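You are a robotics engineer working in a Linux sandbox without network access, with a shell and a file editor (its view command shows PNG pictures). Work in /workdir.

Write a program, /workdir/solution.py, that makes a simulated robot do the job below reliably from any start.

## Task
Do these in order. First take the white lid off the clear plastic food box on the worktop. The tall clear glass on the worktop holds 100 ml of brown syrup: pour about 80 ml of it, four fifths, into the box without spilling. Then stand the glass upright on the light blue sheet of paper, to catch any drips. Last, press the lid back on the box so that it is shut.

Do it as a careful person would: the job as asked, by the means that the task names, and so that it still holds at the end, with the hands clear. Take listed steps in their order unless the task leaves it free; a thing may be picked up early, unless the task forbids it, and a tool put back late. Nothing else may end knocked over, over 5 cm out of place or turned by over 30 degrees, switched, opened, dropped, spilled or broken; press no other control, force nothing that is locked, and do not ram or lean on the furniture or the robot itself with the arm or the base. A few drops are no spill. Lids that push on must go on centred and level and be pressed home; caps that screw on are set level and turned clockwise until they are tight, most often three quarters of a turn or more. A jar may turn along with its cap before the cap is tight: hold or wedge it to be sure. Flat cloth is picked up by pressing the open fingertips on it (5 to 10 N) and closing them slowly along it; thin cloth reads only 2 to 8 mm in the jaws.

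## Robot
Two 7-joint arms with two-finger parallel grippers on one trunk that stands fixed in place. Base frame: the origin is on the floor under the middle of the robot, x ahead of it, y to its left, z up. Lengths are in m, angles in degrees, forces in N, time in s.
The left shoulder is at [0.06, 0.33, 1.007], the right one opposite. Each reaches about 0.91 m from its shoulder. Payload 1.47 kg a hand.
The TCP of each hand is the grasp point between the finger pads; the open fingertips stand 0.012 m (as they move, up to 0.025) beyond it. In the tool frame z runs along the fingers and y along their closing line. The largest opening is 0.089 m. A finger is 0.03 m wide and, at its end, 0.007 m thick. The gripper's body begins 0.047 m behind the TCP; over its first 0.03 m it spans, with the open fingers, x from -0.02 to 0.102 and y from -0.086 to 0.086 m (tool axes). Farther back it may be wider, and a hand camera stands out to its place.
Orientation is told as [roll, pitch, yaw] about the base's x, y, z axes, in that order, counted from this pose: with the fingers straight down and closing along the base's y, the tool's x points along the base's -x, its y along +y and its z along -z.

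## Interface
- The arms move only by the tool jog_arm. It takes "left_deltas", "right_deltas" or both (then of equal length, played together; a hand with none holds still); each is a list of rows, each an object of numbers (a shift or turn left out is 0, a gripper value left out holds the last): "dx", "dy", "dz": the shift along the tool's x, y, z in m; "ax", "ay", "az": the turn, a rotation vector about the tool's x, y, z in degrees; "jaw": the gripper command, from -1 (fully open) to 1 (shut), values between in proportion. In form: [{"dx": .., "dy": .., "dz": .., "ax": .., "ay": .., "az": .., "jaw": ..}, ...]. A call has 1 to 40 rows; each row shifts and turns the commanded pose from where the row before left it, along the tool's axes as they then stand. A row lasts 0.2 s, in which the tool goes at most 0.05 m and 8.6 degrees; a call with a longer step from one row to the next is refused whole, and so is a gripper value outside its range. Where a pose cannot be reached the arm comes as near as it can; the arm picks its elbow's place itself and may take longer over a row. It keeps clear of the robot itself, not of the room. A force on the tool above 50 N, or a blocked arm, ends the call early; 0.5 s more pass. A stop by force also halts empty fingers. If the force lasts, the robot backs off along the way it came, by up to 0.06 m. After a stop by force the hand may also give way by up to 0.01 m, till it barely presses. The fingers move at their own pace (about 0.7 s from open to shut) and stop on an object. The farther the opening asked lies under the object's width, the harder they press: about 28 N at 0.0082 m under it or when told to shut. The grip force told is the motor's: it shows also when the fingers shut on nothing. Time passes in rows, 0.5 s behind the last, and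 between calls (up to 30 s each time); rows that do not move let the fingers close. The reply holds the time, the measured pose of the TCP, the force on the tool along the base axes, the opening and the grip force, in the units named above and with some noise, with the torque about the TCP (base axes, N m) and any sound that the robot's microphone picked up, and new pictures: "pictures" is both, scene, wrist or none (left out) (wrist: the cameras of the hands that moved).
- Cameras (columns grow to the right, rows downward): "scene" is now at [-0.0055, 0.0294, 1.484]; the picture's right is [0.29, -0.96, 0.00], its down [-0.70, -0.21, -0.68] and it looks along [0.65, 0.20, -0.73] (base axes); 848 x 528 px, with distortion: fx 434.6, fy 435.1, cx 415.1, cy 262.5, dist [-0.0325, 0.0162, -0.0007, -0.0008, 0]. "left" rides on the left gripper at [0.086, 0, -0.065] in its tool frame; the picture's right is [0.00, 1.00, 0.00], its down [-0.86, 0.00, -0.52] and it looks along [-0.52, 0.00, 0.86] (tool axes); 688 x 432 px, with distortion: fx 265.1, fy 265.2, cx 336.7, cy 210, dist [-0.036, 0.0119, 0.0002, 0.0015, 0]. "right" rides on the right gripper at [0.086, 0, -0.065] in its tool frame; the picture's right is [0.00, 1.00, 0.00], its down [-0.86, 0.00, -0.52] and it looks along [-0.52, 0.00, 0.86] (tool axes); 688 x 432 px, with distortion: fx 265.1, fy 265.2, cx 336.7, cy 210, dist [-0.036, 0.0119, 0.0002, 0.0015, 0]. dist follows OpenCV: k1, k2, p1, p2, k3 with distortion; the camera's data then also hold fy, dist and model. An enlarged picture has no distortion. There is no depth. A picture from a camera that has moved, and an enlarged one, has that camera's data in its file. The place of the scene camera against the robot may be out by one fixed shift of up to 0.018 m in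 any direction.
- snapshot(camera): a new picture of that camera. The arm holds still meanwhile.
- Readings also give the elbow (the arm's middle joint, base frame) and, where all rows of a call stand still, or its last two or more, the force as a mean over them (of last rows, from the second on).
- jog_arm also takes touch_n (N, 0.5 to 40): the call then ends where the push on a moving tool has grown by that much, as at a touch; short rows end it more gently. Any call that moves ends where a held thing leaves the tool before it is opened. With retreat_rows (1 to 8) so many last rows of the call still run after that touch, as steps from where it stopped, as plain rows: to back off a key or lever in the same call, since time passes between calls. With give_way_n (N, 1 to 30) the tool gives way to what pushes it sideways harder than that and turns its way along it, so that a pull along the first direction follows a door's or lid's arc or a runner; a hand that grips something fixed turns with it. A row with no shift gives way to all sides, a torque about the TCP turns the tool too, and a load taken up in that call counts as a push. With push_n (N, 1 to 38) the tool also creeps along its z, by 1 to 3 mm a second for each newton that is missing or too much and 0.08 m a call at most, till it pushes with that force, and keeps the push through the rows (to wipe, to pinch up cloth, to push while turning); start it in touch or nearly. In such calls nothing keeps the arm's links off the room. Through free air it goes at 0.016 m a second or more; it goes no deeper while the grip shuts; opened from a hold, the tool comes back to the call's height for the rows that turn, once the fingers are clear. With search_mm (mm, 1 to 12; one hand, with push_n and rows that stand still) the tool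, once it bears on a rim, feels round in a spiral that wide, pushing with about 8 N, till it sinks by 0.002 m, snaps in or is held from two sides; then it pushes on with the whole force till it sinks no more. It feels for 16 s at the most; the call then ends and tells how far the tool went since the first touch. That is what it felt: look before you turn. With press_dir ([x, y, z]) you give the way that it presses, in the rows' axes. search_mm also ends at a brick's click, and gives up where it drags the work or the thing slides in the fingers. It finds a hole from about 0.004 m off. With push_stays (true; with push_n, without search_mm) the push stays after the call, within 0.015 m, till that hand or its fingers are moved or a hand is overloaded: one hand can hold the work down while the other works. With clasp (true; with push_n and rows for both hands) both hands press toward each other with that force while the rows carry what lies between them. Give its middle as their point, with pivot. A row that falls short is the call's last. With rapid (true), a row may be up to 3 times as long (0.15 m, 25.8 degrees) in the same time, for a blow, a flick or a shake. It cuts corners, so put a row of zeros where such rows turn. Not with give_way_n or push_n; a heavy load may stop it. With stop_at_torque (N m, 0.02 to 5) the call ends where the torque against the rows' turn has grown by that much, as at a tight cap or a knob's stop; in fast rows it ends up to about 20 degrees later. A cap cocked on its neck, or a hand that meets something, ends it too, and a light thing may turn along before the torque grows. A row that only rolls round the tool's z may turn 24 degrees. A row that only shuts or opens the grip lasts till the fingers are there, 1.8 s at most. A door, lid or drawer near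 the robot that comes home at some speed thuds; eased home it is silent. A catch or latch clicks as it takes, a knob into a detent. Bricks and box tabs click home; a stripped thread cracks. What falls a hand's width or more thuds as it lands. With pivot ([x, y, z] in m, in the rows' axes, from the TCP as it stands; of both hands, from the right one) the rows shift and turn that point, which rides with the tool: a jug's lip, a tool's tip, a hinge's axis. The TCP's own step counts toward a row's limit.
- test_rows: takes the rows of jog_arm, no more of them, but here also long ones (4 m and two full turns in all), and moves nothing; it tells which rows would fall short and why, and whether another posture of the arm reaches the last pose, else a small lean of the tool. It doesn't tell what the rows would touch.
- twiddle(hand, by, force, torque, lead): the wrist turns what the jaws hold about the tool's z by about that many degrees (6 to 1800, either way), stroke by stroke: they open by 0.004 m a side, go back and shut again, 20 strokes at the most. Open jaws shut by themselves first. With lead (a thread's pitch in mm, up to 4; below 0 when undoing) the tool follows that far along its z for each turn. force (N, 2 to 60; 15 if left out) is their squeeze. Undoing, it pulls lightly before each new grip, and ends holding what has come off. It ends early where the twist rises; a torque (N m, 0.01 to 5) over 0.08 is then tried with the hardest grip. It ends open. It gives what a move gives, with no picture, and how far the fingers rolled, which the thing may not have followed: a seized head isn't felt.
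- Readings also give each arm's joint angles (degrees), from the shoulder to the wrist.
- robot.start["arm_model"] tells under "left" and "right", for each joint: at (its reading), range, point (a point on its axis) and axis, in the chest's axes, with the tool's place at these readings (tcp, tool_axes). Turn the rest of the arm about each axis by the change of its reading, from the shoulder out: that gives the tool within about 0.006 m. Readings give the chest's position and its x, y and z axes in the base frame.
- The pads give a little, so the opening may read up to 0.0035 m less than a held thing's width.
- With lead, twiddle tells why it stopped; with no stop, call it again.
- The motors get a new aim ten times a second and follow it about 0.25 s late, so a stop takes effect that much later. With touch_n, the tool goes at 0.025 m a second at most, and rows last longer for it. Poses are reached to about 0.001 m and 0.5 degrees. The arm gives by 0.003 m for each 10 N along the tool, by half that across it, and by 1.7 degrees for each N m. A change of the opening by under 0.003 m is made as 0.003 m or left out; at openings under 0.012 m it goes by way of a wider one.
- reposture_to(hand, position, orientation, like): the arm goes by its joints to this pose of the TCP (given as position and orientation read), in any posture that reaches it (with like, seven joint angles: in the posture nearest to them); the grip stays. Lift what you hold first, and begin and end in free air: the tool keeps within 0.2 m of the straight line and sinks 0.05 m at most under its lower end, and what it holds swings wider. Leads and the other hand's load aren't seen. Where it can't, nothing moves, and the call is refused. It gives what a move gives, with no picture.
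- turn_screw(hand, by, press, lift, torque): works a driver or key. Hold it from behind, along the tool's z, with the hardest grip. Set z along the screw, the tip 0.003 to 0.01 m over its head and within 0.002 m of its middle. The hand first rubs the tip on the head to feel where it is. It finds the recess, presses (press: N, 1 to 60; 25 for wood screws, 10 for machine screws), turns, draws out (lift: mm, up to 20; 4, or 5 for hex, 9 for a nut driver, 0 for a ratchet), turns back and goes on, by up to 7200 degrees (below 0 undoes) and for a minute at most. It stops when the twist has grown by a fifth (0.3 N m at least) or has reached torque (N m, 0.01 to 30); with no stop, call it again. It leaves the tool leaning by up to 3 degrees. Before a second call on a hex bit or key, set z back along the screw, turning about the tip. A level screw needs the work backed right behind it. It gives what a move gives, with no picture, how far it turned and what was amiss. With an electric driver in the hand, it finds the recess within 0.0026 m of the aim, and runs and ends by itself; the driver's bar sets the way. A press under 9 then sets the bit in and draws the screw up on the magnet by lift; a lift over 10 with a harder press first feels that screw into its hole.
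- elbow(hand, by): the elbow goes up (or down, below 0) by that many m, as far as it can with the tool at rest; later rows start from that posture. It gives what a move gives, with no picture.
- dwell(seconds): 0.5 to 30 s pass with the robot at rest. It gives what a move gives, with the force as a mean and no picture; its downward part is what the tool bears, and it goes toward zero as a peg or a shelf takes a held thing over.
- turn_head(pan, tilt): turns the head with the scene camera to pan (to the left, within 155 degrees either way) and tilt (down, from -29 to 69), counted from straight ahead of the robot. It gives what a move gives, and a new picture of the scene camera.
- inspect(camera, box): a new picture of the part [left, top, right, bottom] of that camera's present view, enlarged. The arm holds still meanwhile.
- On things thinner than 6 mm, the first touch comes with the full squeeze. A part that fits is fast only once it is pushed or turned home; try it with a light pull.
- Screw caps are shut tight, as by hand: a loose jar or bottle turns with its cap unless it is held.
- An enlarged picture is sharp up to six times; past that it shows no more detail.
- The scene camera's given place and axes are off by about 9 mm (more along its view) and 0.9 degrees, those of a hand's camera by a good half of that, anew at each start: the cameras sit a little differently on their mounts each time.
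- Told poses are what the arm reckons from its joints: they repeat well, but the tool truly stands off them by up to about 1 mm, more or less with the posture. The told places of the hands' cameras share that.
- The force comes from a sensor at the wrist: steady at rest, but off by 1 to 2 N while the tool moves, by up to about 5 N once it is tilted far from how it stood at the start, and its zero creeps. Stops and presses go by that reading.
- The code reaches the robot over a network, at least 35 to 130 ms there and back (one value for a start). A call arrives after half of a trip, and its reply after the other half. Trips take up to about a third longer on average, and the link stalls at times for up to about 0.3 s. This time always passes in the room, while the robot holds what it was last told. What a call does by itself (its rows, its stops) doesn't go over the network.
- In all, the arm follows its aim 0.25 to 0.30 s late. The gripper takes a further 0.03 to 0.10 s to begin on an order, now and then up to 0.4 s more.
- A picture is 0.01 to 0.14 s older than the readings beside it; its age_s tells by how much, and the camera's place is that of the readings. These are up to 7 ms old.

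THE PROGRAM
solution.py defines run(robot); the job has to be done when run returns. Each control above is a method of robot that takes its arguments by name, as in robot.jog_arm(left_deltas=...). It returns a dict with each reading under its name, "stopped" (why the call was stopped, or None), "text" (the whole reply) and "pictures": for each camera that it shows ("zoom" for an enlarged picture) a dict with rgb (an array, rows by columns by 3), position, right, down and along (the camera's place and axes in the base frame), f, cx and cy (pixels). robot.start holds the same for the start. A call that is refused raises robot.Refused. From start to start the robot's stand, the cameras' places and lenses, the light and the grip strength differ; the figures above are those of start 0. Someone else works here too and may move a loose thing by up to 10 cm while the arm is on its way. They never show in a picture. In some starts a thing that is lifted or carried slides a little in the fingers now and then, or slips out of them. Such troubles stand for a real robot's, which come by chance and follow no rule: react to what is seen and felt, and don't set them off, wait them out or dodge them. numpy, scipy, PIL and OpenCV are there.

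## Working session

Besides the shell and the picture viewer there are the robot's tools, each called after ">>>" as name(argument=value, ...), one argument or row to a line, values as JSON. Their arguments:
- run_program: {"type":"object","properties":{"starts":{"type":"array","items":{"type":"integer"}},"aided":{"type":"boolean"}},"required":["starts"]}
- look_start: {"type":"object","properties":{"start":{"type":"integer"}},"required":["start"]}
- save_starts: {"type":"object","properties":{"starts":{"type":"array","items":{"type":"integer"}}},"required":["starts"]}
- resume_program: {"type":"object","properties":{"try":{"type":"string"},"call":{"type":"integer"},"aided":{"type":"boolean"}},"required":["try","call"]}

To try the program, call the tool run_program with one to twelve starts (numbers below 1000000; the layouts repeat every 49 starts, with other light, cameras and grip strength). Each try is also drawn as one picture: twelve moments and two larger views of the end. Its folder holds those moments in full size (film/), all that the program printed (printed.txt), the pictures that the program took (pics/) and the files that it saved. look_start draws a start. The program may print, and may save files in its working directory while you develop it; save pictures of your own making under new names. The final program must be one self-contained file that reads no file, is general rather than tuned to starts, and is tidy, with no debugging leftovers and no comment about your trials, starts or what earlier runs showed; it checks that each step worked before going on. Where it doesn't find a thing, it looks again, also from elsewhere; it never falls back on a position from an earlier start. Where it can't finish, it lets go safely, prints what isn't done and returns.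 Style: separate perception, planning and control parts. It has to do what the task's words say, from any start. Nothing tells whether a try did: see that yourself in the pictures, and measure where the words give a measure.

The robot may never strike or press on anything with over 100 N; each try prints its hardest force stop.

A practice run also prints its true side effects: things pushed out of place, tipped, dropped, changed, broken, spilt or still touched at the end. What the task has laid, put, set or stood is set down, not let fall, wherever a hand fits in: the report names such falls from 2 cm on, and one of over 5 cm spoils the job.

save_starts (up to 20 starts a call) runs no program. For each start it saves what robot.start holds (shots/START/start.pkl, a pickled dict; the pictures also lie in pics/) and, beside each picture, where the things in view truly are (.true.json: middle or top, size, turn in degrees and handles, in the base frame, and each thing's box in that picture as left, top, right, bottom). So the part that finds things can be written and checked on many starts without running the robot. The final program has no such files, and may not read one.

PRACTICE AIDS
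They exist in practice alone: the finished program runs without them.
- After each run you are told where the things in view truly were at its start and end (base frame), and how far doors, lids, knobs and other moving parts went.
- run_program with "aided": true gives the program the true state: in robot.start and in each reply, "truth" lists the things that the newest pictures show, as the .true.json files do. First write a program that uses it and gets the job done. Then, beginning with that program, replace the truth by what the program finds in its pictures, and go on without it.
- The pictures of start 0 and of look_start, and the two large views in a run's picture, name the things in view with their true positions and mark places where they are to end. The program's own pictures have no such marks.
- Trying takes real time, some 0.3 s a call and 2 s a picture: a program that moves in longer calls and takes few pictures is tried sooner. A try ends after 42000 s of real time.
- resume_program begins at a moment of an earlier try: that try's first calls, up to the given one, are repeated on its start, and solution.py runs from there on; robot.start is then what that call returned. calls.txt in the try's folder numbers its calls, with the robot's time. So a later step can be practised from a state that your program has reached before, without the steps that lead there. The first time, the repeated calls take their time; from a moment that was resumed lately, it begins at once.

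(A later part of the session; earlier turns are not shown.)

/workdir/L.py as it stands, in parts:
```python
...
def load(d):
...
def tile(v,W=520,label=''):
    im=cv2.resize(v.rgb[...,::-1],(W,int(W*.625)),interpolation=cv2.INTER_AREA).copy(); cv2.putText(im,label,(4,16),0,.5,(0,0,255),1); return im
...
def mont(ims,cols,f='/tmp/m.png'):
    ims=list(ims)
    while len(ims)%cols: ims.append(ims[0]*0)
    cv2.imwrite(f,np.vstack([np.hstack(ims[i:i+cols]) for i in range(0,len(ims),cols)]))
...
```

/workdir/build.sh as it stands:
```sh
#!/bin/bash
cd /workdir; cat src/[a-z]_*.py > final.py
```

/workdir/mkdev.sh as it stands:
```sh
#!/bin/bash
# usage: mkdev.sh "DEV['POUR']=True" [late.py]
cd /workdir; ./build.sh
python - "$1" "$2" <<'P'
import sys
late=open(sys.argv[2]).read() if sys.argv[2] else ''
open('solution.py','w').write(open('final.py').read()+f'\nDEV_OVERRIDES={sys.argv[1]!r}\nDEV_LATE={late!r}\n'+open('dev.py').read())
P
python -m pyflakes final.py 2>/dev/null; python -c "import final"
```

>>> run_program(
  starts=[8,9,10,11,12,13,14,15,16,17],
  aided=true,
)

```text
start 8: the program ran to its end; ended at 120 s after 97 calls; force stops 0; side effects: none; picture: runs/025_start8/film.png
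truly, at the start (base frame, m): food box middle [0.415, 0.1, 0.944], turned -90.0 degrees; tall glass middle [0.57, -0.12, 0.989], turned -90.0 degrees; craft paper middle [0.735, -0.12, 0.914], its own corners [[0.663, -0.058, 0.914], [0.655, -0.172, 0.916], [0.807, -0.182, 0.914], [0.814, -0.068, 0.914]], 100% lying open; lid middle [0.415, 0.1, 0.973], turned -90.0 degrees; crayon middle [0.642, -0.26, 0.918], turned -78.0 degrees
truly, at the end (base frame, m): food box middle [0.422, 0.095, 0.944], turned -90.0 degrees; tall glass middle [0.737, -0.118, 0.989], turned -104.0 degrees; craft paper middle [0.735, -0.12, 0.914], its own corners [[0.663, -0.058, 0.914], [0.655, -0.172, 0.916], [0.807, -0.182, 0.914], [0.814, -0.068, 0.914]], 100% lying open; lid middle [0.422, 0.095, 0.973], turned -90.0 degrees; crayon middle [0.642, -0.26, 0.918], turned -78.0 degrees; crayon middle [0.7, -0.255, 0.918], turned -69.0 degrees; crayon middle [0.668, -0.345, 0.918], turned -106.0 degrees; glue middle [0.805, 0.347, 0.984], slid to 0.008 (shut 0.0, open 0.02); middle cupboard drawer middle [0.643, 0.0, 0.79], slid to 0.0 (shut 0.0, open 0.575); note paper middle [0.735, 0.05, 0.914], its own corners [[0.661, 0.094, 0.914], [0.67, -0.006, 0.916], [0.809, 0.006, 0.914], [0.8, 0.106, 0.914]], 100% lying open; top left drawer unit drawer middle [0.643, 0.5, 0.789], slid to 0.0 (shut 0.0, open 0.575); glue stick middle [0.805, 0.347, 0.957], turned -142.0 degrees; crayon middle [0.758, -0.25, 0.918], turned -104.0 degrees; crayon middle [0.738, -0.36, 0.918], turned -96.0 degrees; folded rocket slip middle [0.814, 0.493, 0.923], its own corners [[0.752, 0.492, 0.95], [0.749, 0.474, 0.916], [0.87, 0.457, 0.916], [0.873, 0.475, 0.95]], 58% lying open
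truly, parts that move: middle cupboard drawer slides from 0 (shut) to 575 (open) mm: 0 at the start, 0 to 0 on the way, 0 at the end; glue slides from 0 (shut) to 20 (open) mm: 8 at the start, 8 to 8 on the way, 8 at the end; top left drawer unit drawer slides from 0 (shut) to 575 (open) mm: 0 at the start, 0 to 0 on the way, 0 at the end; glue stick knob turns from 0 (shut) to 1800 (open) degrees: 720 at the start, -0 to 720 on the way, 720 at the end; second left drawer unit drawer slides from 0 (shut) to 575 (open) mm: 0 at the start, 0 to 0 on the way, 0 at the end
All steps are done.

start 9: the program ran to its end; ended at 120 s after 98 calls; force stops 0; side effects: none; picture: runs/025_start9/film.png
truly, at the start (base frame, m): food box middle [0.465, 0.1, 0.944], turned -90.0 degrees; tall glass middle [0.62, -0.12, 0.989], turned -90.0 degrees; craft paper middle [0.785, -0.12, 0.914], its own corners [[0.713, -0.058, 0.914], [0.705, -0.172, 0.916], [0.857, -0.182, 0.914], [0.864, -0.069, 0.914]], 100% lying open; lid middle [0.465, 0.1, 0.973], turned -90.0 degrees
truly, at the end (base frame, m): food box middle [0.472, 0.095, 0.944], turned -90.0 degrees; tall glass middle [0.785, -0.119, 0.989], turned -99.0 degrees; craft paper middle [0.785, -0.12, 0.914], its own corners [[0.713, -0.058, 0.914], [0.705, -0.172, 0.916], [0.857, -0.182, 0.914], [0.865, -0.069, 0.914]], 100% lying open; lid middle [0.472, 0.095, 0.973], turned -90.0 degrees; crayon middle [0.692, -0.26, 0.918], turned -78.0 degrees; crayon middle [0.75, -0.255, 0.918], turned -69.0 degrees; crayon middle [0.718, -0.345, 0.918], turned -106.0 degrees; middle cupboard drawer middle [0.693, 0.0, 0.79], slid to 0.0 (shut 0.0, open 0.575); note paper middle [0.785, 0.05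, 0.914], its own corners [[0.711, 0.094, 0.914], [0.72, -0.006, 0.916], [0.859, 0.006, 0.914], [0.85, 0.106, 0.914]], 100% lying open; glue middle [0.855, 0.347, 0.984], slid to 0.008 (shut 0.0, open 0.02); top left drawer unit drawer middle [0.693, 0.5, 0.789], slid to 0.0 (shut 0.0, open 0.575); glue stick middle [0.855, 0.347, 0.957], turned -142.0 degrees; crayon middle [0.808, -0.25, 0.918], turned -104.0 degrees; crayon middle [0.788, -0.36, 0.918], turned -96.0 degrees; folded rocket slip middle [0.864, 0.493, 0.923], its own corners [[0.803, 0.492, 0.95], [0.799, 0.474, 0.916], [0.92, 0.457, 0.916], [0.923, 0.475, 0.95]], 58% lying open
truly, parts that move: middle cupboard drawer slides from 0 (shut) to 575 (open) mm: 0 at the start, 0 to 0 on the way, 0 at the end; glue slides from 0 (shut) to 20 (open) mm: 8 at the start, 8 to 8 on the way, 8 at the end; top left drawer unit drawer slides from 0 (shut) to 575 (open) mm: 0 at the start, 0 to 0 on the way, 0 at the end; glue stick knob turns from 0 (shut) to 1800 (open) degrees: 720 at the start, -0 to 720 on the way, 720 at the end; second left drawer unit drawer slides from 0 (shut) to 575 (open) mm: 0 at the start, 0 to 0 on the way, 0 at the end
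All steps are done.

start 10: the program ran to its end; ended at 119 s after 97 calls; force stops 0; side effects: none; picture: runs/025_start10/film.png
truly, at the start (base frame, m): food box middle [0.515, 0.1, 0.944], turned -90.0 degrees; tall glass middle [0.67, -0.12, 0.989], turned -90.0 degrees; craft paper middle [0.835, -0.12, 0.914], its own corners [[0.763, -0.058, 0.914], [0.755, -0.172, 0.916], [0.907, -0.182, 0.914], [0.914, -0.069, 0.914]], 100% lying open; lid middle [0.515, 0.1, 0.973], turned -90.0 degrees
truly, at the end (base frame, m): food box middle [0.522, 0.094, 0.944], turned -90.0 degrees; tall glass middle [0.836, -0.122, 0.989], turned -100.0 degrees; craft paper middle [0.835, -0.12, 0.914], its own corners [[0.763, -0.058, 0.914], [0.755, -0.172, 0.916], [0.907, -0.182, 0.914], [0.914, -0.069, 0.914]], 100% lying open; lid middle [0.522, 0.094, 0.973], turned -90.0 degrees; crayon middle [0.742, -0.26, 0.918], turned -78.0 degrees; crayon middle [0.8, -0.255, 0.918], turned -69.0 degrees; crayon middle [0.768, -0.345, 0.918], turned -106.0 degrees; middle cupboard drawer middle [0.743, 0.0, 0.79], slid to 0.0 (shut 0.0, open 0.575); note paper middle [0.835, 0.05, 0.914], its own corners [[0.761, 0.094, 0.914], [0.77, -0.006, 0.916], [0.909, 0.006, 0.914], [0.9, 0.106, 0.914]], 100% lying open; glue middle [0.905, 0.347, 0.984], slid to 0.008 (shut 0.0, open 0.02); top left drawer unit drawer middle [0.743, 0.5, 0.789], slid to 0.0 (shut 0.0, open 0.575); glue stick middle [0.905, 0.347, 0.957], turned -142.0 degrees; crayon middle [0.858, -0.25, 0.918], turned -104.0 degrees; glue stick knob middle [0.904, 0.347, 0.92], turned to 720.0 degrees (shut 0.0, open 1800.0); crayon middle [0.838, -0.36, 0.918], turned -96.0 degrees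; folded rocket slip middle [0.914, 0.493, 0.923], its own corners [[0.853, 0.492, 0.95], [0.849, 0.474, 0.916], [0.97, 0.457, 0.916], [0.973, 0.475, 0.95]], 58% lying open
truly, parts that move: middle cupboard drawer slides from 0 (shut) to 575 (open) mm: 0 at the start, 0 to 0 on the way, 0 at the end; glue slides from 0 (shut) to 20 (open) mm: 8 at the start, 8 to 8 on the way, 8 at the end; top left drawer unit drawer slides from 0 (shut) to 575 (open) mm: 0 at the start, 0 to 0 on the way, 0 at the end; glue stick knob turns from 0 (shut) to 1800 (open) degrees: 720 at the start, -0 to 720 on the way, 720 at the end; second left drawer unit drawer slides from 0 (shut) to 575 (open) mm: 0 at the start, 0 to 0 on the way, 0 at the end
All steps are done.

start 11: the program ran to its end; ended at 124 s after 97 calls; force stops 0; side effects: none; picture: runs/025_start11/film.png
truly, at the start (base frame, m): food box middle [0.465, 0.05, 0.944], turned -90.0 degrees; tall glass middle [0.62, -0.17, 0.989], turned -90.0 degrees; craft paper middle [0.785, -0.17, 0.914], its own corners [[0.713, -0.108, 0.914], [0.705, -0.222, 0.916], [0.857, -0.232, 0.914], [0.864, -0.119, 0.914]], 100% lying open; lid middle [0.465, 0.05, 0.973], turned -90.0 degrees
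truly, at the end (base frame, m): food box middle [0.473, 0.044, 0.944], turned -90.0 degrees; tall glass middle [0.785, -0.171, 0.989], turned -100.0 degrees; craft paper middle [0.785, -0.17, 0.914], its own corners [[0.713, -0.108, 0.914], [0.705, -0.222, 0.916], [0.857, -0.232, 0.914], [0.864, -0.119, 0.914]], 100% lying open; lid middle [0.473, 0.044, 0.973], turned -90.0 degrees; crayon middle [0.692, -0.31, 0.918], turned -78.0 degrees; crayon middle [0.75, -0.305, 0.918], turned -69.0 degrees; crayon middle [0.718, -0.395, 0.918], turned -106.0 degrees; glue middle [0.855, 0.297, 0.984], slid to 0.008 (shut 0.0, open 0.02); middle cupboard drawer middle [0.693, -0.05, 0.79], slid to 0.0 (shut 0.0, open 0.575); note paper middle [0.785, 0.0, 0.914], its own corners [[0.711, 0.044, 0.914], [0.72, -0.056, 0.916], [0.859, -0.044, 0.914], [0.85, 0.056, 0.914]], 100% lying open; top left drawer unit drawer middle [0.693, 0.45, 0.789], slid to 0.0 (shut 0.0, open 0.575); glue stick middle [0.855, 0.297, 0.957], turned -142.0 degrees; crayon middle [0.808, -0.3, 0.918], turned -104.0 degrees; crayon middle [0.788, -0.41, 0.918], turned -96.0 degrees; folded rocket slip middle [0.864, 0.443, 0.923], its own corners [[0.803, 0.442, 0.95], [0.799, 0.424, 0.916], [0.92, 0.407, 0.916], [0.923, 0.425, 0.95]], 58% lying open
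truly, parts that move: middle cupboard drawer slides from 0 (shut) to 575 (open) mm: 0 at the start, 0 to 0 on the way, 0 at the end; glue slides from 0 (shut) to 20 (open) mm: 8 at the start, 8 to 8 on the way, 8 at the end; top left drawer unit drawer slides from 0 (shut) to 575 (open) mm: 0 at the start, 0 to 0 on the way, 0 at the end; glue stick knob turns from 0 (shut) to 1800 (open) degrees: 720 at the start, -0 to 720 on the way, 720 at the end; second left drawer unit drawer slides from 0 (shut) to 575 (open) mm: 0 at the start, 0 to 0 on the way, 0 at the end
All steps are done.

start 12: the program ran to its end; ended at 79 s after 63 calls; force stops 0; side effects: jar of brushes is still touched; food box/cap is still touched; picture: runs/025_start12/film.png
truly, at the start (base frame, m): food box middle [0.465, 0.15, 0.944], turned -90.0 degrees; tall glass middle [0.62, -0.07, 0.989], turned -90.0 degrees; craft paper middle [0.785, -0.07, 0.914], its own corners [[0.713, -0.008, 0.914], [0.705, -0.122, 0.916], [0.857, -0.132, 0.914], [0.864, -0.019, 0.914]], 100% lying open; lid middle [0.465, 0.15, 0.973], turned -90.0 degrees; crayon middle [0.692, -0.21, 0.918], turned -78.0 degrees
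truly, at the end (base frame, m): food box middle [0.465, 0.151, 0.944], turned -90.0 degrees; tall glass middle [0.619, -0.072, 1.108], turned -94.0 degrees; craft paper middle [0.785, -0.07, 0.914], its own corners [[0.713, -0.008, 0.914], [0.705, -0.122, 0.916], [0.857, -0.132, 0.914], [0.864, -0.019, 0.914]], 100% lying open; lid middle [0.465, 0.365, 1.073], turned -90.0 degrees; crayon middle [0.692, -0.21, 0.918], turned -78.0 degrees; crayon middle [0.75, -0.205, 0.918], turned -69.0 degrees; crayon middle [0.808, -0.2, 0.918], turned -104.0 degrees; crayon middle [0.718, -0.295, 0.918], turned -106.0 degrees; note paper middle [0.785, 0.1, 0.914], its own corners [[0.711, 0.144, 0.914], [0.72, 0.044, 0.916], [0.859, 0.056, 0.914], [0.85, 0.156, 0.914]], 100% lying open; top left drawer unit drawer middle [0.693, 0.55, 0.789], slid to 0.0 (shut 0.0, open 0.575); paper offcut middle [0.903, -0.058, 0.914], its own corners [[0.878, -0.043, 0.914], [0.917, -0.082, 0.916], [0.923, -0.077, 0.915], [0.894, -0.03, 0.914]], 100% lying open; crayon middle [0.788, -0.31, 0.918], turned -96.0 degrees; crayon middle [0.828, -0.3, 0.918], turned -81.0 degrees; middle cupboard drawer middle [0.693, 0.05, 0.79], slid to 0.0 (shut 0.0, open 0.575); glue stick middle [0.955, -0.125, 0.955], turned -70.0 degrees; glue middle [0.855, 0.397, 0.984], slid to 0.008 (shut 0.0, open 0.02)
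truly, parts that move: middle cupboard drawer slides from 0 (shut) to 575 (open) mm: 0 at the start, 0 to 0 on the way, 0 at the end; glue slides from 0 (shut) to 20 (open) mm: 8 at the start, 8 to 8 on the way, 8 at the end; top left drawer unit drawer slides from 0 (shut) to 575 (open) mm: 0 at the start, 0 to 0 on the way, 0 at the end; glue stick knob turns from 0 (shut) to 1800 (open) degrees: 720 at the start, 720 to 720 on the way, 720 at the end; second left drawer unit drawer slides from 0 (shut) to 575 (open) mm: 0 at the start, 0 to 0 on the way, 0 at the end
Stopped: the syrup in the glass cannot be made out.
While letting go: the syrup in the glass cannot be made out.
Not done: pour the syrup into the box; stand the glass on the paper; press the lid back on.

start 13: the program ran to its end; ended at 117 s after 98 calls; force stops 0; side effects: none; picture: runs/025_start13/film.png
truly, at the start (base frame, m): food box middle [0.415, 0.1, 0.944], turned -90.0 degrees; tall glass middle [0.57, -0.12, 0.989], turned -90.0 degrees; craft paper middle [0.735, -0.12, 0.914], its own corners [[0.663, -0.058, 0.914], [0.655, -0.172, 0.916], [0.807, -0.182, 0.914], [0.814, -0.069, 0.914]], 100% lying open; lid middle [0.415, 0.1, 0.973], turned -90.0 degrees; crayon middle [0.642, -0.26, 0.918], turned -78.0 degrees
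truly, at the end (base frame, m): food box middle [0.422, 0.095, 0.944], turned -91.0 degrees; tall glass middle [0.734, -0.119, 0.989], turned -100.0 degrees; craft paper middle [0.735, -0.12, 0.914], its own corners [[0.663, -0.058, 0.914], [0.655, -0.172, 0.916], [0.807, -0.182, 0.914], [0.814, -0.069, 0.914]], 100% lying open; lid middle [0.422, 0.095, 0.973], turned -91.0 degrees; crayon middle [0.642, -0.26, 0.918], turned -78.0 degrees; crayon middle [0.7, -0.255, 0.918], turned -69.0 degrees; crayon middle [0.668, -0.345, 0.918], turned -106.0 degrees; glue middle [0.805, 0.347, 0.984], slid to 0.008 (shut 0.0, open 0.02); middle cupboard drawer middle [0.643, 0.0, 0.79], slid to 0.0 (shut 0.0, open 0.575); note paper middle [0.735, 0.05, 0.914], its own corners [[0.661, 0.094, 0.914], [0.67, -0.006, 0.916], [0.809, 0.006, 0.914], [0.8, 0.106, 0.914]], 100% lying open; top left drawer unit drawer middle [0.643, 0.5, 0.789], slid to 0.0 (shut 0.0, open 0.575); glue stick middle [0.805, 0.347, 0.957], turned -142.0 degrees; crayon middle [0.758, -0.25, 0.918], turned -104.0 degrees; glue stick knob middle [0.804, 0.347, 0.92], turned to 720.0 degrees (shut 0.0, open 1800.0); crayon middle [0.738, -0.36, 0.918], turned -96.0 degrees; folded rocket slip middle [0.814, 0.493, 0.923], its own corners [[0.753, 0.492, 0.95], [0.749, 0.474, 0.916], [0.87, 0.457, 0.916], [0.873, 0.475, 0.95]], 58% lying open
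truly, parts that move: glue slides from 0 (shut) to 20 (open) mm: 8 at the start, 8 to 8 on the way, 8 at the end; middle cupboard drawer slides from 0 (shut) to 575 (open) mm: 0 at the start, 0 to 0 on the way, 0 at the end; top left drawer unit drawer slides from 0 (shut) to 575 (open) mm: 0 at the start, 0 to 0 on the way, 0 at the end; glue stick knob turns from 0 (shut) to 1800 (open) degrees: 720 at the start, -0 to 720 on the way, 720 at the end; second left drawer unit drawer slides from 0 (shut) to 575 (open) mm: 0 at the start, 0 to 0 on the way, 0 at the end
All steps are done.

start 14: the program ran to its end; ended at 120 s after 98 calls; force stops 0; side effects: none; picture: runs/025_start14/film.png
truly, at the start (base frame, m): food box middle [0.465, 0.1, 0.944], turned -90.0 degrees; tall glass middle [0.62, -0.12, 0.989], turned -90.0 degrees; craft paper middle [0.785, -0.12, 0.914], its own corners [[0.713, -0.058, 0.914], [0.705, -0.172, 0.916], [0.857, -0.182, 0.914], [0.864, -0.069, 0.914]], 100% lying open; lid middle [0.465, 0.1, 0.973], turned -90.0 degrees
truly, at the end (base frame, m): food box middle [0.471, 0.095, 0.944], turned -90.0 degrees; tall glass middle [0.784, -0.122, 0.989], turned -100.0 degrees; craft paper middle [0.785, -0.12, 0.914], its own corners [[0.713, -0.058, 0.914], [0.705, -0.172, 0.916], [0.857, -0.183, 0.914], [0.864, -0.069, 0.914]], 100% lying open; lid middle [0.471, 0.095, 0.973], turned -90.0 degrees; crayon middle [0.692, -0.26, 0.918], turned -78.0 degrees; crayon middle [0.75, -0.255, 0.918], turned -69.0 degrees; crayon middle [0.718, -0.345, 0.918], turned -106.0 degrees; glue middle [0.855, 0.347, 0.984], slid to 0.008 (shut 0.0, open 0.02); note paper middle [0.785, 0.05, 0.914],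 its own corners [[0.711, 0.094, 0.914], [0.72, -0.006, 0.916], [0.859, 0.006, 0.914], [0.85, 0.106, 0.914]], 100% lying open; top left drawer unit drawer middle [0.693, 0.5, 0.789], slid to 0.0 (shut 0.0, open 0.575); middle cupboard drawer middle [0.693, 0.0, 0.79], slid to 0.0 (shut 0.0, open 0.575); glue stick middle [0.855, 0.347, 0.957], turned -142.0 degrees; crayon middle [0.808, -0.25, 0.918], turned -104.0 degrees; crayon middle [0.788, -0.36, 0.918], turned -96.0 degrees; folded rocket slip middle [0.864, 0.493, 0.923], its own corners [[0.803, 0.492, 0.95], [0.799, 0.474, 0.916], [0.92, 0.457, 0.916], [0.923, 0.475, 0.95]], 58% lying open
truly, parts that move: middle cupboard drawer slides from 0 (shut) to 575 (open) mm: 0 at the start, 0 to 0 on the way, 0 at the end; glue slides from 0 (shut) to 20 (open) mm: 8 at the start, 8 to 8 on the way, 8 at the end; top left drawer unit drawer slides from 0 (shut) to 575 (open) mm: 0 at the start, 0 to 0 on the way, 0 at the end; glue stick knob turns from 0 (shut) to 1800 (open) degrees: 720 at the start, -0 to 720 on the way, 720 at the end; second left drawer unit drawer slides from 0 (shut) to 575 (open) mm: 0 at the start, 0 to 0 on the way, 0 at the end
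All steps are done.

start 15: the program ran to its end; ended at 118 s after 97 calls; force stops 0; side effects: none; picture: runs/025_start15/film.png
truly, at the start (base frame, m): food box middle [0.515, 0.1, 0.944], turned -90.0 degrees; tall glass middle [0.67, -0.12, 0.989], turned -90.0 degrees; craft paper middle [0.835, -0.12, 0.914], its own corners [[0.763, -0.058, 0.914], [0.755, -0.172, 0.916], [0.907, -0.182, 0.914], [0.914, -0.069, 0.914]], 100% lying open; lid middle [0.515, 0.1, 0.973], turned -90.0 degrees
truly, at the end (base frame, m): food box middle [0.522, 0.094, 0.944], turned -90.0 degrees; tall glass middle [0.835, -0.12, 0.989], turned -100.0 degrees; craft paper middle [0.835, -0.12, 0.914], its own corners [[0.763, -0.058, 0.914], [0.755, -0.172, 0.916], [0.907, -0.182, 0.914], [0.914, -0.069, 0.914]], 100% lying open; lid middle [0.522, 0.094, 0.973], turned -90.0 degrees; crayon middle [0.742, -0.26, 0.918], turned -78.0 degrees; crayon middle [0.8, -0.255, 0.918], turned -69.0 degrees; crayon middle [0.768, -0.345, 0.918], turned -106.0 degrees; middle cupboard drawer middle [0.743, 0.0, 0.79], slid to 0.0 (shut 0.0, open 0.575); note paper middle [0.835, 0.05, 0.914], its own corners [[0.761, 0.094, 0.914], [0.77, -0.006, 0.916], [0.909, 0.006, 0.914], [0.9, 0.106, 0.914]], 100% lying open; glue middle [0.905, 0.347, 0.984], slid to 0.008 (shut 0.0, open 0.02); top left drawer unit drawer middle [0.743, 0.5, 0.789], slid to 0.0 (shut 0.0, open 0.575); glue stick middle [0.905, 0.347, 0.957], turned -142.0 degrees; crayon middle [0.858, -0.25, 0.918], turned -104.0 degrees; glue stick knob middle [0.904, 0.347, 0.92], turned to 720.0 degrees (shut 0.0, open 1800.0); crayon middle [0.838, -0.36, 0.918], turned -96.0 degrees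; folded rocket slip middle [0.914, 0.493, 0.923], its own corners [[0.853, 0.492, 0.95], [0.849, 0.474, 0.916], [0.97, 0.457, 0.916], [0.973, 0.475, 0.95]], 58% lying open
truly, parts that move: middle cupboard drawer slides from 0 (shut) to 575 (open) mm: 0 at the start, 0 to 0 on the way, 0 at the end; glue slides from 0 (shut) to 20 (open) mm: 8 at the start, 8 to 8 on the way, 8 at the end; top left drawer unit drawer slides from 0 (shut) to 575 (open) mm: 0 at the start, 0 to 0 on the way, 0 at the end; glue stick knob turns from 0 (shut) to 1800 (open) degrees: 720 at the start, -0 to 720 on the way, 720 at the end; second left drawer unit drawer slides from 0 (shut) to 575 (open) mm: 0 at the start, 0 to 0 on the way, 0 at the end
All steps are done.

start 16: the program ran to its end; ended at 118 s after 97 calls; force stops 0; side effects: none; picture: runs/025_start16/film.png
truly, at the start (base frame, m): food box middle [0.465, 0.05, 0.944], turned -90.0 degrees; tall glass middle [0.62, -0.17, 0.989], turned -90.0 degrees; craft paper middle [0.785, -0.17, 0.914], its own corners [[0.713, -0.108, 0.914], [0.705, -0.222, 0.916], [0.857, -0.232, 0.914], [0.864, -0.119, 0.914]], 100% lying open; lid middle [0.465, 0.05, 0.973], turned -90.0 degrees
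truly, at the end (base frame, m): food box middle [0.472, 0.045, 0.944], turned -90.0 degrees; tall glass middle [0.786, -0.169, 0.989], turned -100.0 degrees; craft paper middle [0.784, -0.17, 0.914], its own corners [[0.712, -0.108, 0.914], [0.705, -0.222, 0.916], [0.856, -0.232, 0.914], [0.864, -0.118, 0.914]], 100% lying open; lid middle [0.472, 0.045, 0.973], turned -90.0 degrees; crayon middle [0.692, -0.31, 0.918], turned -78.0 degrees; crayon middle [0.75, -0.305, 0.918], turned -69.0 degrees; crayon middle [0.718, -0.395, 0.918], turned -106.0 degrees; middle cupboard drawer middle [0.693, -0.05, 0.79], slid to 0.0 (shut 0.0, open 0.575); note paper middle [0.785, 0.0, 0.914], its own corners [[0.711, 0.044, 0.914], [0.72, -0.056, 0.916], [0.859, -0.044, 0.914], [0.85, 0.056, 0.914]], 100% lying open; top left drawer unit drawer middle [0.693, 0.45, 0.789], slid to 0.0 (shut 0.0, open 0.575); glue stick middle [0.855, 0.297, 0.957], turned -142.0 degrees; crayon middle [0.808, -0.3, 0.918], turned -104.0 degrees; crayon middle [0.788, -0.41, 0.918], turned -96.0 degrees; folded rocket slip middle [0.864, 0.443, 0.923], its own corners [[0.803, 0.442, 0.95], [0.799, 0.424, 0.916], [0.92, 0.407, 0.916], [0.923, 0.425, 0.95]], 58% lying open
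truly, parts that move: glue slides from 0 (shut) to 20 (open) mm: 8 at the start, 8 to 8 on the way, 8 at the end; middle cupboard drawer slides from 0 (shut) to 575 (open) mm: 0 at the start, 0 to 0 on the way, 0 at the end; top left drawer unit drawer slides from 0 (shut) to 575 (open) mm: 0 at the start, 0 to 0 on the way, 0 at the end; glue stick knob turns from 0 (shut) to 1800 (open) degrees: 720 at the start, -0 to 720 on the way, 720 at the end; second left drawer unit drawer slides from 0 (shut) to 575 (open) mm: 0 at the start, 0 to 0 on the way, 0 at the end
All steps are done.

start 17: the program ran to its end; ended at 116 s after 97 calls; force stops 0; side effects: none; picture: runs/025_start17/film.png
truly, at the start (base frame, m): food box middle [0.465, 0.15, 0.944], turned -90.0 degrees; tall glass middle [0.62, -0.07, 0.989], turned -90.0 degrees; craft paper middle [0.785, -0.07, 0.914], its own corners [[0.713, -0.008, 0.914], [0.705, -0.122, 0.916], [0.857, -0.132, 0.914], [0.864, -0.019, 0.914]], 100% lying open; lid middle [0.465, 0.15, 0.973], turned -90.0 degrees
truly, at the end (base frame, m): food box middle [0.471, 0.144, 0.944], turned -90.0 degrees; tall glass middle [0.787, -0.071, 0.989], turned -100.0 degrees; craft paper middle [0.785, -0.07, 0.914], its own corners [[0.713, -0.008, 0.914], [0.705, -0.122, 0.916], [0.857, -0.133, 0.914], [0.864, -0.019, 0.914]], 100% lying open; lid middle [0.471, 0.144, 0.973], turned -90.0 degrees; crayon middle [0.692, -0.21, 0.918], turned -78.0 degrees; crayon middle [0.75, -0.205, 0.918], turned -69.0 degrees; crayon middle [0.718, -0.295, 0.918], turned -106.0 degrees; glue middle [0.855, 0.397, 0.984], slid to 0.008 (shut 0.0, open 0.02); note paper middle [0.785, 0.1, 0.914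], its own corners [[0.711, 0.144, 0.914], [0.72, 0.044, 0.916], [0.859, 0.056, 0.914], [0.85, 0.156, 0.914]], 100% lying open; middle cupboard drawer middle [0.693, 0.05, 0.79], slid to 0.0 (shut 0.0, open 0.575); top left drawer unit drawer middle [0.693, 0.55, 0.789], slid to 0.0 (shut 0.0, open 0.575); glue stick middle [0.855, 0.397, 0.957], turned -142.0 degrees; crayon middle [0.808, -0.2, 0.918], turned -104.0 degrees; glue stick knob middle [0.854, 0.397, 0.92], turned to 720.0 degrees (shut 0.0, open 1800.0); crayon middle [0.788, -0.31, 0.918], turned -96.0 degrees; folded rocket slip middle [0.864, 0.543, 0.923], its own corners [[0.803, 0.542, 0.95], [0.799, 0.524, 0.916], [0.92, 0.507, 0.916], [0.923, 0.525, 0.95]], 58% lying open
truly, parts that move: middle cupboard drawer slides from 0 (shut) to 575 (open) mm: 0 at the start, 0 to 0 on the way, 0 at the end; glue slides from 0 (shut) to 20 (open) mm: 8 at the start, 8 to 8 on the way, 8 at the end; top left drawer unit drawer slides from 0 (shut) to 575 (open) mm: 0 at the start, 0 to 0 on the way, 0 at the end; glue stick knob turns from 0 (shut) to 1800 (open) degrees: 720 at the start, -0 to 720 on the way, 720 at the end; second left drawer unit drawer slides from 0 (shut) to 575 (open) mm: 0 at the start, 0 to 0 on the way, 0 at the end
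All steps are done.
```

```bash
cd /workdir; grep -n -A22 "jog4 R.*grip_glass\|grip_glass.*jog4" runs/025_start12/trace.txt | cut -c1-170 | head -24; for d in runs/024_* runs/025_*; do echo $d $(grep -h "sight_glass" $d/trace.txt | sed 's/.*, 0.0\(...\)).*/\1/' | tr '\n' ' ') '|' $(grep -h "find_pinched" $d/trace.txt | sed 's/.* t\(.*\), \(....\).*/t\1(\2)/' | tr '\n' ' ') $(grep -h test_rows $d/trace.txt | cut -c14-70); done; python - <<'E'
from L import *
V=load('025_start12'); ix=[i for i in range(len(V.log)) if V.log[i]['where'].startswith(('measure_glass','grip_glass'))]
print(ix); mont([tile(V(i),640,str(i)) for i in ix[1:3]],2)
E
```

```text
73:t=64.9 grip_glass<pick_up_glass jog4 R [618.0, -74.0, 1038.0] e [0.8, -0.6, 2.3] 0.2 F [1.9, 0.1, 1.6] gap 0.0615 J [-6, 6, 21, 119, 95, 40, 62] 
74-  pic 19 right measure_glass_in_hand<pour_syrup
75-    sight_glass -> None 0.0s
76-t=66.6 measure_glass_in_hand<pour_syrup dwe0 R [618.0, -74.0, 1038.0] e   F [2.1, 0.0, 2.7] gap 0.0615 J [-6, 6, 21, 119, 95, 40, 62] 
77-  pic 20 right measure_glass_in_hand<pour_syrup
78-    sight_glass -> None 0.0s
79-t=68.2 measure_glass_in_hand<pour_syrup dwe0 R [618.0, -74.0, 1038.0] e   F [2.0, -0.1, 2.7] gap 0.0615 J [-6, 6, 21, 119, 95, 40, 62] 
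80-  pic 21 right measure_glass_in_hand<pour_syrup
81-    sight_glass -> None 0.0s
82-t=69.9 measure_glass_in_hand<pour_syrup dwe0 R [618.0, -74.0, 1038.0] e   F [2.0, -0.1, 2.6] gap 0.0615 J [-6, 6, 21, 119, 95, 40, 62] 
83-      TRUE tall glass [0.619, -0.072, 1.008] -93.0 0
84-t=71.1 carry_glass<return_glass jog2 R [618.0, -75.0, 1057.0] e [-0.8, -0.4, -1.3] 0.1 F [0.3, -0.3, -4.2] gap 0.0615 J [-6, 4, 21, 118, 92, 40, 66] 
85-      TRUE tall glass [0.619, -0.07, 1.008] -93.0 0
86-t=71.9 carry_glass<return_glass jog1 R [618.0, -73.0, 1057.0] e [0.2, 0.7, 0.3] 0.1 F [0.2, -0.1, -3.9] gap 0.0615 J [-6, 4, 21, 118, 92, 40, 66] 
87-  pic 22 right measure_glass_in_hand<set_glass_down
88-    sight_glass -> None 0.0s
89-t=73.5 measure_glass_in_hand<set_glass_down dwe0 R [618.0, -73.0, 1057.0] e   F [0.1, -0.1, -3.9] gap 0.0615 J [-6, 4, 21, 118, 92, 40, 66] 
90-  pic 23 right measure_glass_in_hand<set_glass_down
91-    sight_glass -> None 0.0s
92-t=75.2 measure_glass_in_hand<set_glass_down dwe0 R [618.0, -73.0, 1057.0] e   F [0.1, -0.1, -4.0] gap 0.0615 J [-6, 4, 21, 118, 92, 40, 66] 
93-  pic 24 right measure_glass_in_hand<set_glass_down
94-    sight_glass -> None 0.0s
95-t=76.8 measure_glass_in_hand<set_glass_down dwe0 R [618.0, -73.0, 1057.0] e   F [0.1, 0.0, -3.9] gap 0.0615 J [-6, 4, 21, 118, 92, 40, 66] 
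runs/024_start31 389 388 388 385 388 393 | t0.5(0.95) t0.3(0.97) t11.2(0.95) t0.4(0.96) t0.4(0.88) t11.5(0.95) t0.4(0.95) every row is in reach
runs/024_start7 394 391 389 385 386 390 | t0.4(0.94) t0.1(0.92) t11.1(0.95) t0.2(0.87) every row is in reach
runs/025_start10 392 391 387 387 388 392 | t0.7(0.96) t0.5(0.96) t11.3(0.95) t0.3(0.91) every row is in reach
runs/025_start11 390 390 388 387 389 391 | t0.6(0.97) t0.5(0.97) t11.2(0.97) t0.4(0.97) every row is in reach
runs/025_start12 389 390 sight_glass -> None 0.0s sight_glass -> None 0.0s sight_glass -> None 0.0s sight_glass -> None 0.0s sight_glass -> None 0.0s sight_glass -> None 0.0s | t0.5(0.95)
runs/025_start13 389 390 390 388 391 394 | t0.6(0.95) t0.4(0.97) t11.2(0.97) t0.5(0.89) every row is in reach
runs/025_start14 390 391 386 385 387 393 | t0.1(0.98) t0.3(0.96) t11.0(0.99) t0.3(0.88) every row is in reach
runs/025_start15 387 391 386 382 388 392 | t0.7(0.98) t0.5(0.95) t11.5(0.95) t0.1(0.94) every row is in reach
runs/025_start16 388 386 387 384 388 390 | t0.7(0.98) t0.5(0.99) t11.1(0.97) t0.1(0.96) every row is in reach
runs/025_start17 391 390 388 384 388 391 | t0.6(0.97) t0.4(0.96) t11.2(0.94) t0.8(0.94) every row is in reach
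runs/025_start8 387 387 386 386 388 394 | t0.5(0.95) t0.5(0.95) t11.4(0.95) t0.4(0.88) every row is in reach
runs/025_start9 389 389 388 383 387 391 | t0.7(0.96) t0.5(0.96) t11.1(0.97) t0.4(0.90) every row is in reach
[17, 18, 19, 20, 21, 22, 23, 24]
```

View /tmp/m.png

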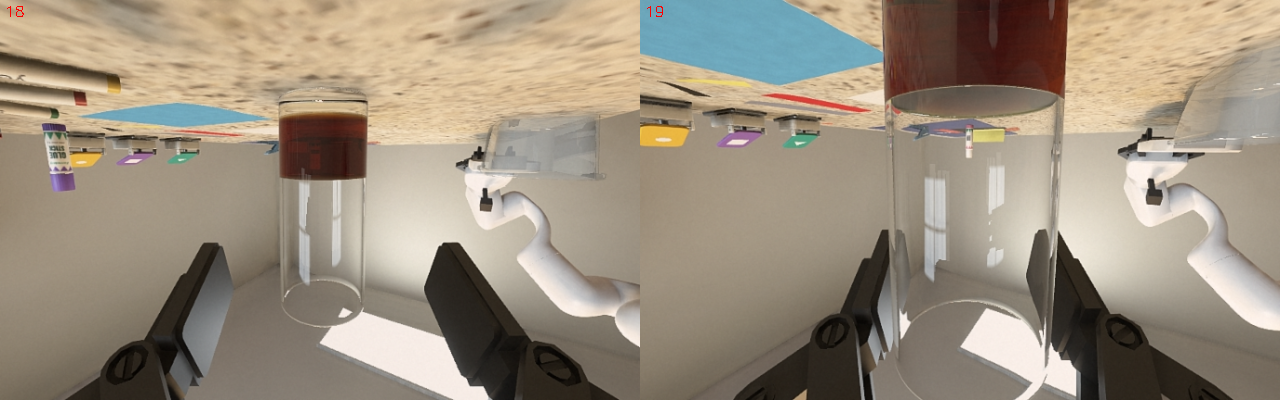

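```bash
cd /workdir && cat > slips.py <<'E'
import sys,re,numpy as np
for d in sys.argv[1:]:
    G=Lid=None; out=[]; last={}
    for ln in open(d+'/trace.txt'):
        m=re.match(r'\s+TRUE (tall glass|lid) (\[.*\]) (\S+) (\S+)',ln)
        if m:
            v=(np.array(eval(m[2]))*1000,float(m[3]),float(m[4]))
            if m[1]=='lid': Lid=v
            else: G=v
        m=re.match(r't=(\S+) (\S+) \S+ ([LR]) (\[.*?\]).* F (\[.*?\]) gap (\S+)',ln)
        if m:
            gap=float(m[6]); p=np.array(eval(m[4]))
            if m[3]=='R' and .055<gap<.066: k='G'; s=np.array([G[0][2]-p[2],np.linalg.norm((G[0]-p)[:2]),G[2]])
            elif m[3]=='L' and .045<gap<.055 and Lid[2]<8 or m[3]=='L' and gap<.045: k='L'; s=np.array([Lid[0][2]-p[2],np.linalg.norm((Lid[0]-p)[:2]),Lid[2]])
            else: continue
            if k in last and np.abs(s-last[k]).max()>2.4: out.append(f'{k} t={m[1]} {m[2]} d={np.round(s-last[k])} gap {gap}')
            last[k]=s
    print(d,*out,sep='\n    ')
E
python slips.py runs/024_* runs/025_*; grep -h "TRUE tall" runs/025_start8/trace.txt runs/025_start12/trace.txt
```

```text
runs/024_start31
runs/024_start7
    G t=73.5 carry_glass<look_for_paper d=[-6. -0.  1.] gap 0.0608
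runs/025_start10
runs/025_start11
runs/025_start12
    G t=64.9 grip_glass<pick_up_glass d=[-33.  -1.   0.] gap 0.0615
runs/025_start13
runs/025_start14
runs/025_start15
runs/025_start16
runs/025_start17
runs/025_start8
runs/025_start9
      TRUE tall glass [0.57, -0.12, 0.989] -90.0 0
      TRUE tall glass [0.57, -0.12, 1.018] -90.0 1
      TRUE tall glass [0.57, -0.12, 1.066] -90.0 0
      TRUE tall glass [0.456, 0.077, 1.065] -80.0 0
      TRUE tall glass [0.551, -0.22, 1.068] -104.0 0
      TRUE tall glass [0.736, -0.118, 1.019] -104.0 0
      TRUE tall glass [0.736, -0.118, 1.001] -104.0 0
      TRUE tall glass [0.736, -0.118, 0.989] -104.0 0
      TRUE tall glass [0.62, -0.07, 0.989] -90.0 0
      TRUE tall glass [0.62, -0.071, 0.989] -94.0 0
      TRUE tall glass [0.619, -0.072, 1.008] -93.0 0
      TRUE tall glass [0.619, -0.07, 1.008] -93.0 0
      TRUE tall glass [0.619, -0.072, 1.108] -94.0 0
```

```bash
cd /workdir && ./mkdev.sh "DEV['POUR']=True"
```

```text
(no output)
```

>>> run_program(
  starts=[17],
  aided=true,
)

```text
start 17: the program ran to its end; ended at 112 s after 81 calls; force stops 0; side effects: jar of brushes is still touched; food box/cap is still touched; picture: runs/026_start17/film.png
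truly, at the start (base frame, m): food box middle [0.465, 0.15, 0.944], turned -90.0 degrees; tall glass middle [0.62, -0.07, 0.989], turned -90.0 degrees; craft paper middle [0.785, -0.07, 0.914], its own corners [[0.713, -0.008, 0.914], [0.705, -0.122, 0.916], [0.857, -0.132, 0.914], [0.864, -0.019, 0.914]], 100% lying open; lid middle [0.465, 0.15, 0.973], turned -90.0 degrees
truly, at the end (base frame, m): food box middle [0.465, 0.152, 0.944], turned -90.0 degrees; tall glass middle [0.62, -0.07, 1.184], turned -90.0 degrees; craft paper middle [0.785, -0.07, 0.914], its own corners [[0.713, -0.008, 0.914], [0.705, -0.122, 0.916], [0.857, -0.132, 0.914], [0.864, -0.019, 0.914]], 100% lying open; lid middle [0.465, 0.365, 1.07], turned -90.0 degrees; crayon middle [0.692, -0.21, 0.918], turned -78.0 degrees; crayon middle [0.75, -0.205, 0.918], turned -69.0 degrees; top left drawer unit drawer middle [0.693, 0.55, 0.789], slid to 0.0 (shut 0.0, open 0.575); crayon middle [0.808, -0.2, 0.918], turned -104.0 degrees; crayon middle [0.718, -0.295, 0.918], turned -106.0 degrees; note paper middle [0.785, 0.1, 0.914], its own corners [[0.711, 0.144, 0.914], [0.72, 0.044, 0.916], [0.859, 0.056, 0.914], [0.85, 0.156, 0.914]], 100% lying open; paper offcut middle [0.903, -0.058, 0.914], its own corners [[0.878, -0.043, 0.914], [0.917, -0.082, 0.916], [0.923, -0.077, 0.915], [0.894, -0.03, 0.914]], 100% lying open; glue middle [0.855, 0.397, 0.984], slid to 0.008 (shut 0.0, open 0.02); crayon middle [0.788, -0.31, 0.918], turned -96.0 degrees; glue stick middle [0.855, 0.397, 0.957], turned -142.0 degrees; crayon middle [0.828, -0.3, 0.918], turned -81.0 degrees; glue stick knob middle [0.854, 0.397, 0.92], turned to 720.0 degrees (shut 0.0, open 1800.0)
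truly, parts that move: middle cupboard drawer slides from 0 (shut) to 575 (open) mm: 0 at the start, 0 to 0 on the way, 0 at the end; glue slides from 0 (shut) to 20 (open) mm: 8 at the start, 8 to 8 on the way, 8 at the end; top left drawer unit drawer slides from 0 (shut) to 575 (open) mm: 0 at the start, 0 to 0 on the way, 0 at the end; glue stick knob turns from 0 (shut) to 1800 (open) degrees: 720 at the start, 720 to 720 on the way, 720 at the end; second left drawer unit drawer slides from 0 (shut) to 575 (open) mm: 0 at the start, 0 to 0 on the way, 0 at the end
Stopped: the syrup in the glass cannot be made out.
While letting go: the syrup in the glass cannot be made out.
Not done: pour the syrup into the box; stand the glass on the paper; press the lid back on.
```

```bash
cd /workdir; grep -n -A40 "bring_glass_over_box" runs/026_start17/trace.txt | cut -c1-170 | head -36; tail -1 runs/026_start17/trace.txt; python - <<'E'
from L import *
V=load('026_start17'); ix=[i for i in range(len(V.log)) if V.log[i]['where'].startswith(('measure_glass'))]
print(ix); mont([tile(V(i),640,str(i)+' t=%s'%V.log[i]['t']) for i in (ix[1],ix[2],ix[3],ix[-1])],2)
E
```

```text
79:t=65.4 carry_glass<bring_glass_over_box jog3 R [618.0, -74.0, 1082.0] e [0.3, -0.5, 0.4] 0.1 F [1.1, -0.5, -4.9] gap 0.0616 J [-7, 2, 22, 117, 89, 41, 70] 
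80-      TRUE tall glass [0.507, 0.128, 1.064] -81.0 0
81:t=68.4 carry_glass<bring_glass_over_box jog12 R [505.0, 124.0, 1082.0] e [0.6, 1.0, -0.2] 0.5 F [0.9, -0.7, -5.0] gap 0.0616 J [9, 4, 35, 115, 97, 23, 69] 
82-  pic 21 zoom locate<locate_box
83-    find_shape -> (P[465.2, 151.6, 913.5] y0.1 t0.0, 0.9120) 0.0s
84-      TRUE tall glass [0.552, 0.111, 1.057] -92.0 56
85-t=70.7 tip_glass<pour_syrup jog8 R [537.0, 112.0, 1067.0] e [0.1, 0.7, -0.4] 0.4 F [0.8, -0.4, -5.1] gap 0.0616 J [18, 8, 25, 113, 154, 18, -38] 
86-t=76.9 tip_glass<pour_syrup jog28 R [537.0, 111.0, 1067.0] e [0.3, 0.3, -0.6] 0.1 F [0.9, -0.5, -4.1] gap 0.0616 J [19, 7, 24, 113, 155, 19, -39] 
87-      TRUE tall glass [0.506, 0.127, 1.065] -80.0 0
88-t=79.2 tip_glass<pour_syrup jog8 R [505.0, 123.0, 1082.0] e [-0.1, 0.6, -0.1] 0.4 F [1.3, -0.5, -4.0] gap 0.0616 J [9, 4, 34, 115, 97, 24, 69] 
89-t=81.2 tip_glass<pour_syrup dwe0 R [505.0, 122.0, 1082.0] e   F [1.2, -0.6, -4.0] gap 0.0616 J [9, 4, 34, 115, 96, 24, 70] 
90-  pic 22 right measure_glass_in_hand<pour_syrup
91-    sight_glass -> (P[506.3, 126.5, 989.0] y70.1 t0.3, 0.0125) 0.0s
92-  pic 23 zoom locate<locate_box
93-    find_shape -> (P[465.3, 151.5, 913.5] y0.1 t0.0, 0.9040) 0.0s
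94:t=82.2 carry_glass<bring_glass_over_box jog1 R [505.0, 122.0, 1082.0] e [0.0, 0.0, -0.4] 0.0 F [1.1, -0.5, -4.0] gap 0.0616 J [9, 4, 34, 115, 96, 24, 70] 
95:t=83.0 carry_glass<bring_glass_over_box jog1 R [505.0, 122.0, 1082.0] e [0.3, 0.3, -0.4] 0.3 F [1.2, -0.7, -4.0] gap 0.0616 J [9, 4, 34, 115, 96, 24, 70] 
96-  pic 24 zoom locate<locate_box
97-    find_shape -> (P[465.3, 151.5, 913.5] y0.0 t0.0, 0.8960) 0.2s
98-      TRUE tall glass [0.552, 0.11, 1.057] -92.0 56
99-t=85.5 tip_glass<pour_syrup jog8 R [537.0, 110.0, 1066.0] e [0.5, -0.4, -0.9] 0.4 F [0.8, -0.5, -3.7] gap 0.0616 J [19, 7, 24, 113, 155, 18, -39] 
100-t=91.8 tip_glass<pour_syrup jog28 R [537.0, 111.0, 1066.0] e [0.3, 0.1, -1.0] 0.2 F [0.7, -0.5, -4.3] gap 0.0616 J [20, 7, 23, 113, 155, 19, -39] 
101-      TRUE tall glass [0.507, 0.127, 1.064] -80.0 0
102-t=94.0 tip_glass<pour_syrup jog8 R [505.0, 122.0, 1081.0] e [0.3, -0.2, -0.5] 0.4 F [1.2, -0.5, -4.1] gap 0.0616 J [3, 4, 40, 115, 97, 24, 68] 
103-t=96.0 tip_glass<pour_syrup dwe0 R [505.0, 122.0, 1082.0] e   F [1.0, -0.6, -3.8] gap 0.0616 J [3, 4, 40, 115, 97, 24, 68] 
104-  pic 25 right measure_glass_in_hand<pour_syrup
105-    sight_glass -> None 0.0s
106-t=97.7 measure_glass_in_hand<pour_syrup dwe0 R [505.0, 122.0, 1082.0] e   F [1.0, -0.6, -3.8] gap 0.0616 J [3, 4, 40, 115, 97, 24, 68] 
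107-  pic 26 right measure_glass_in_hand<pour_syrup
108-    sight_glass -> None 0.0s
109-t=99.3 measure_glass_in_hand<pour_syrup dwe0 R [505.0, 122.0, 1082.0] e   F [0.9, -0.6, -3.9] gap 0.0616 J [3, 4, 40, 115, 97, 24, 68] 
110-  pic 27 right measure_glass_in_hand<pour_syrup
111-    sight_glass -> None 0.0s
112-t=100.9 measure_glass_in_hand<pour_syrup dwe0 R [505.0, 122.0, 1082.0] e   F [1.1, -0.7, -3.8] gap 0.0616 J [3, 4, 40, 115, 97, 24, 68] 
113-      TRUE tall glass [0.507, 0.126, 1.085] -90.0 0
114-t=102.2 carry_glass<return_glass jog3 R [505.0, 122.0, 1102.0] e [0.1, -0.0, -0.1] 0.3 F [0.8, -0.3, -3.9] gap 0.0616 J [6, 3, 42, 114, 106, 10, 67] 
real 501
[19, 22, 25, 26, 27, 28, 29, 30]
```

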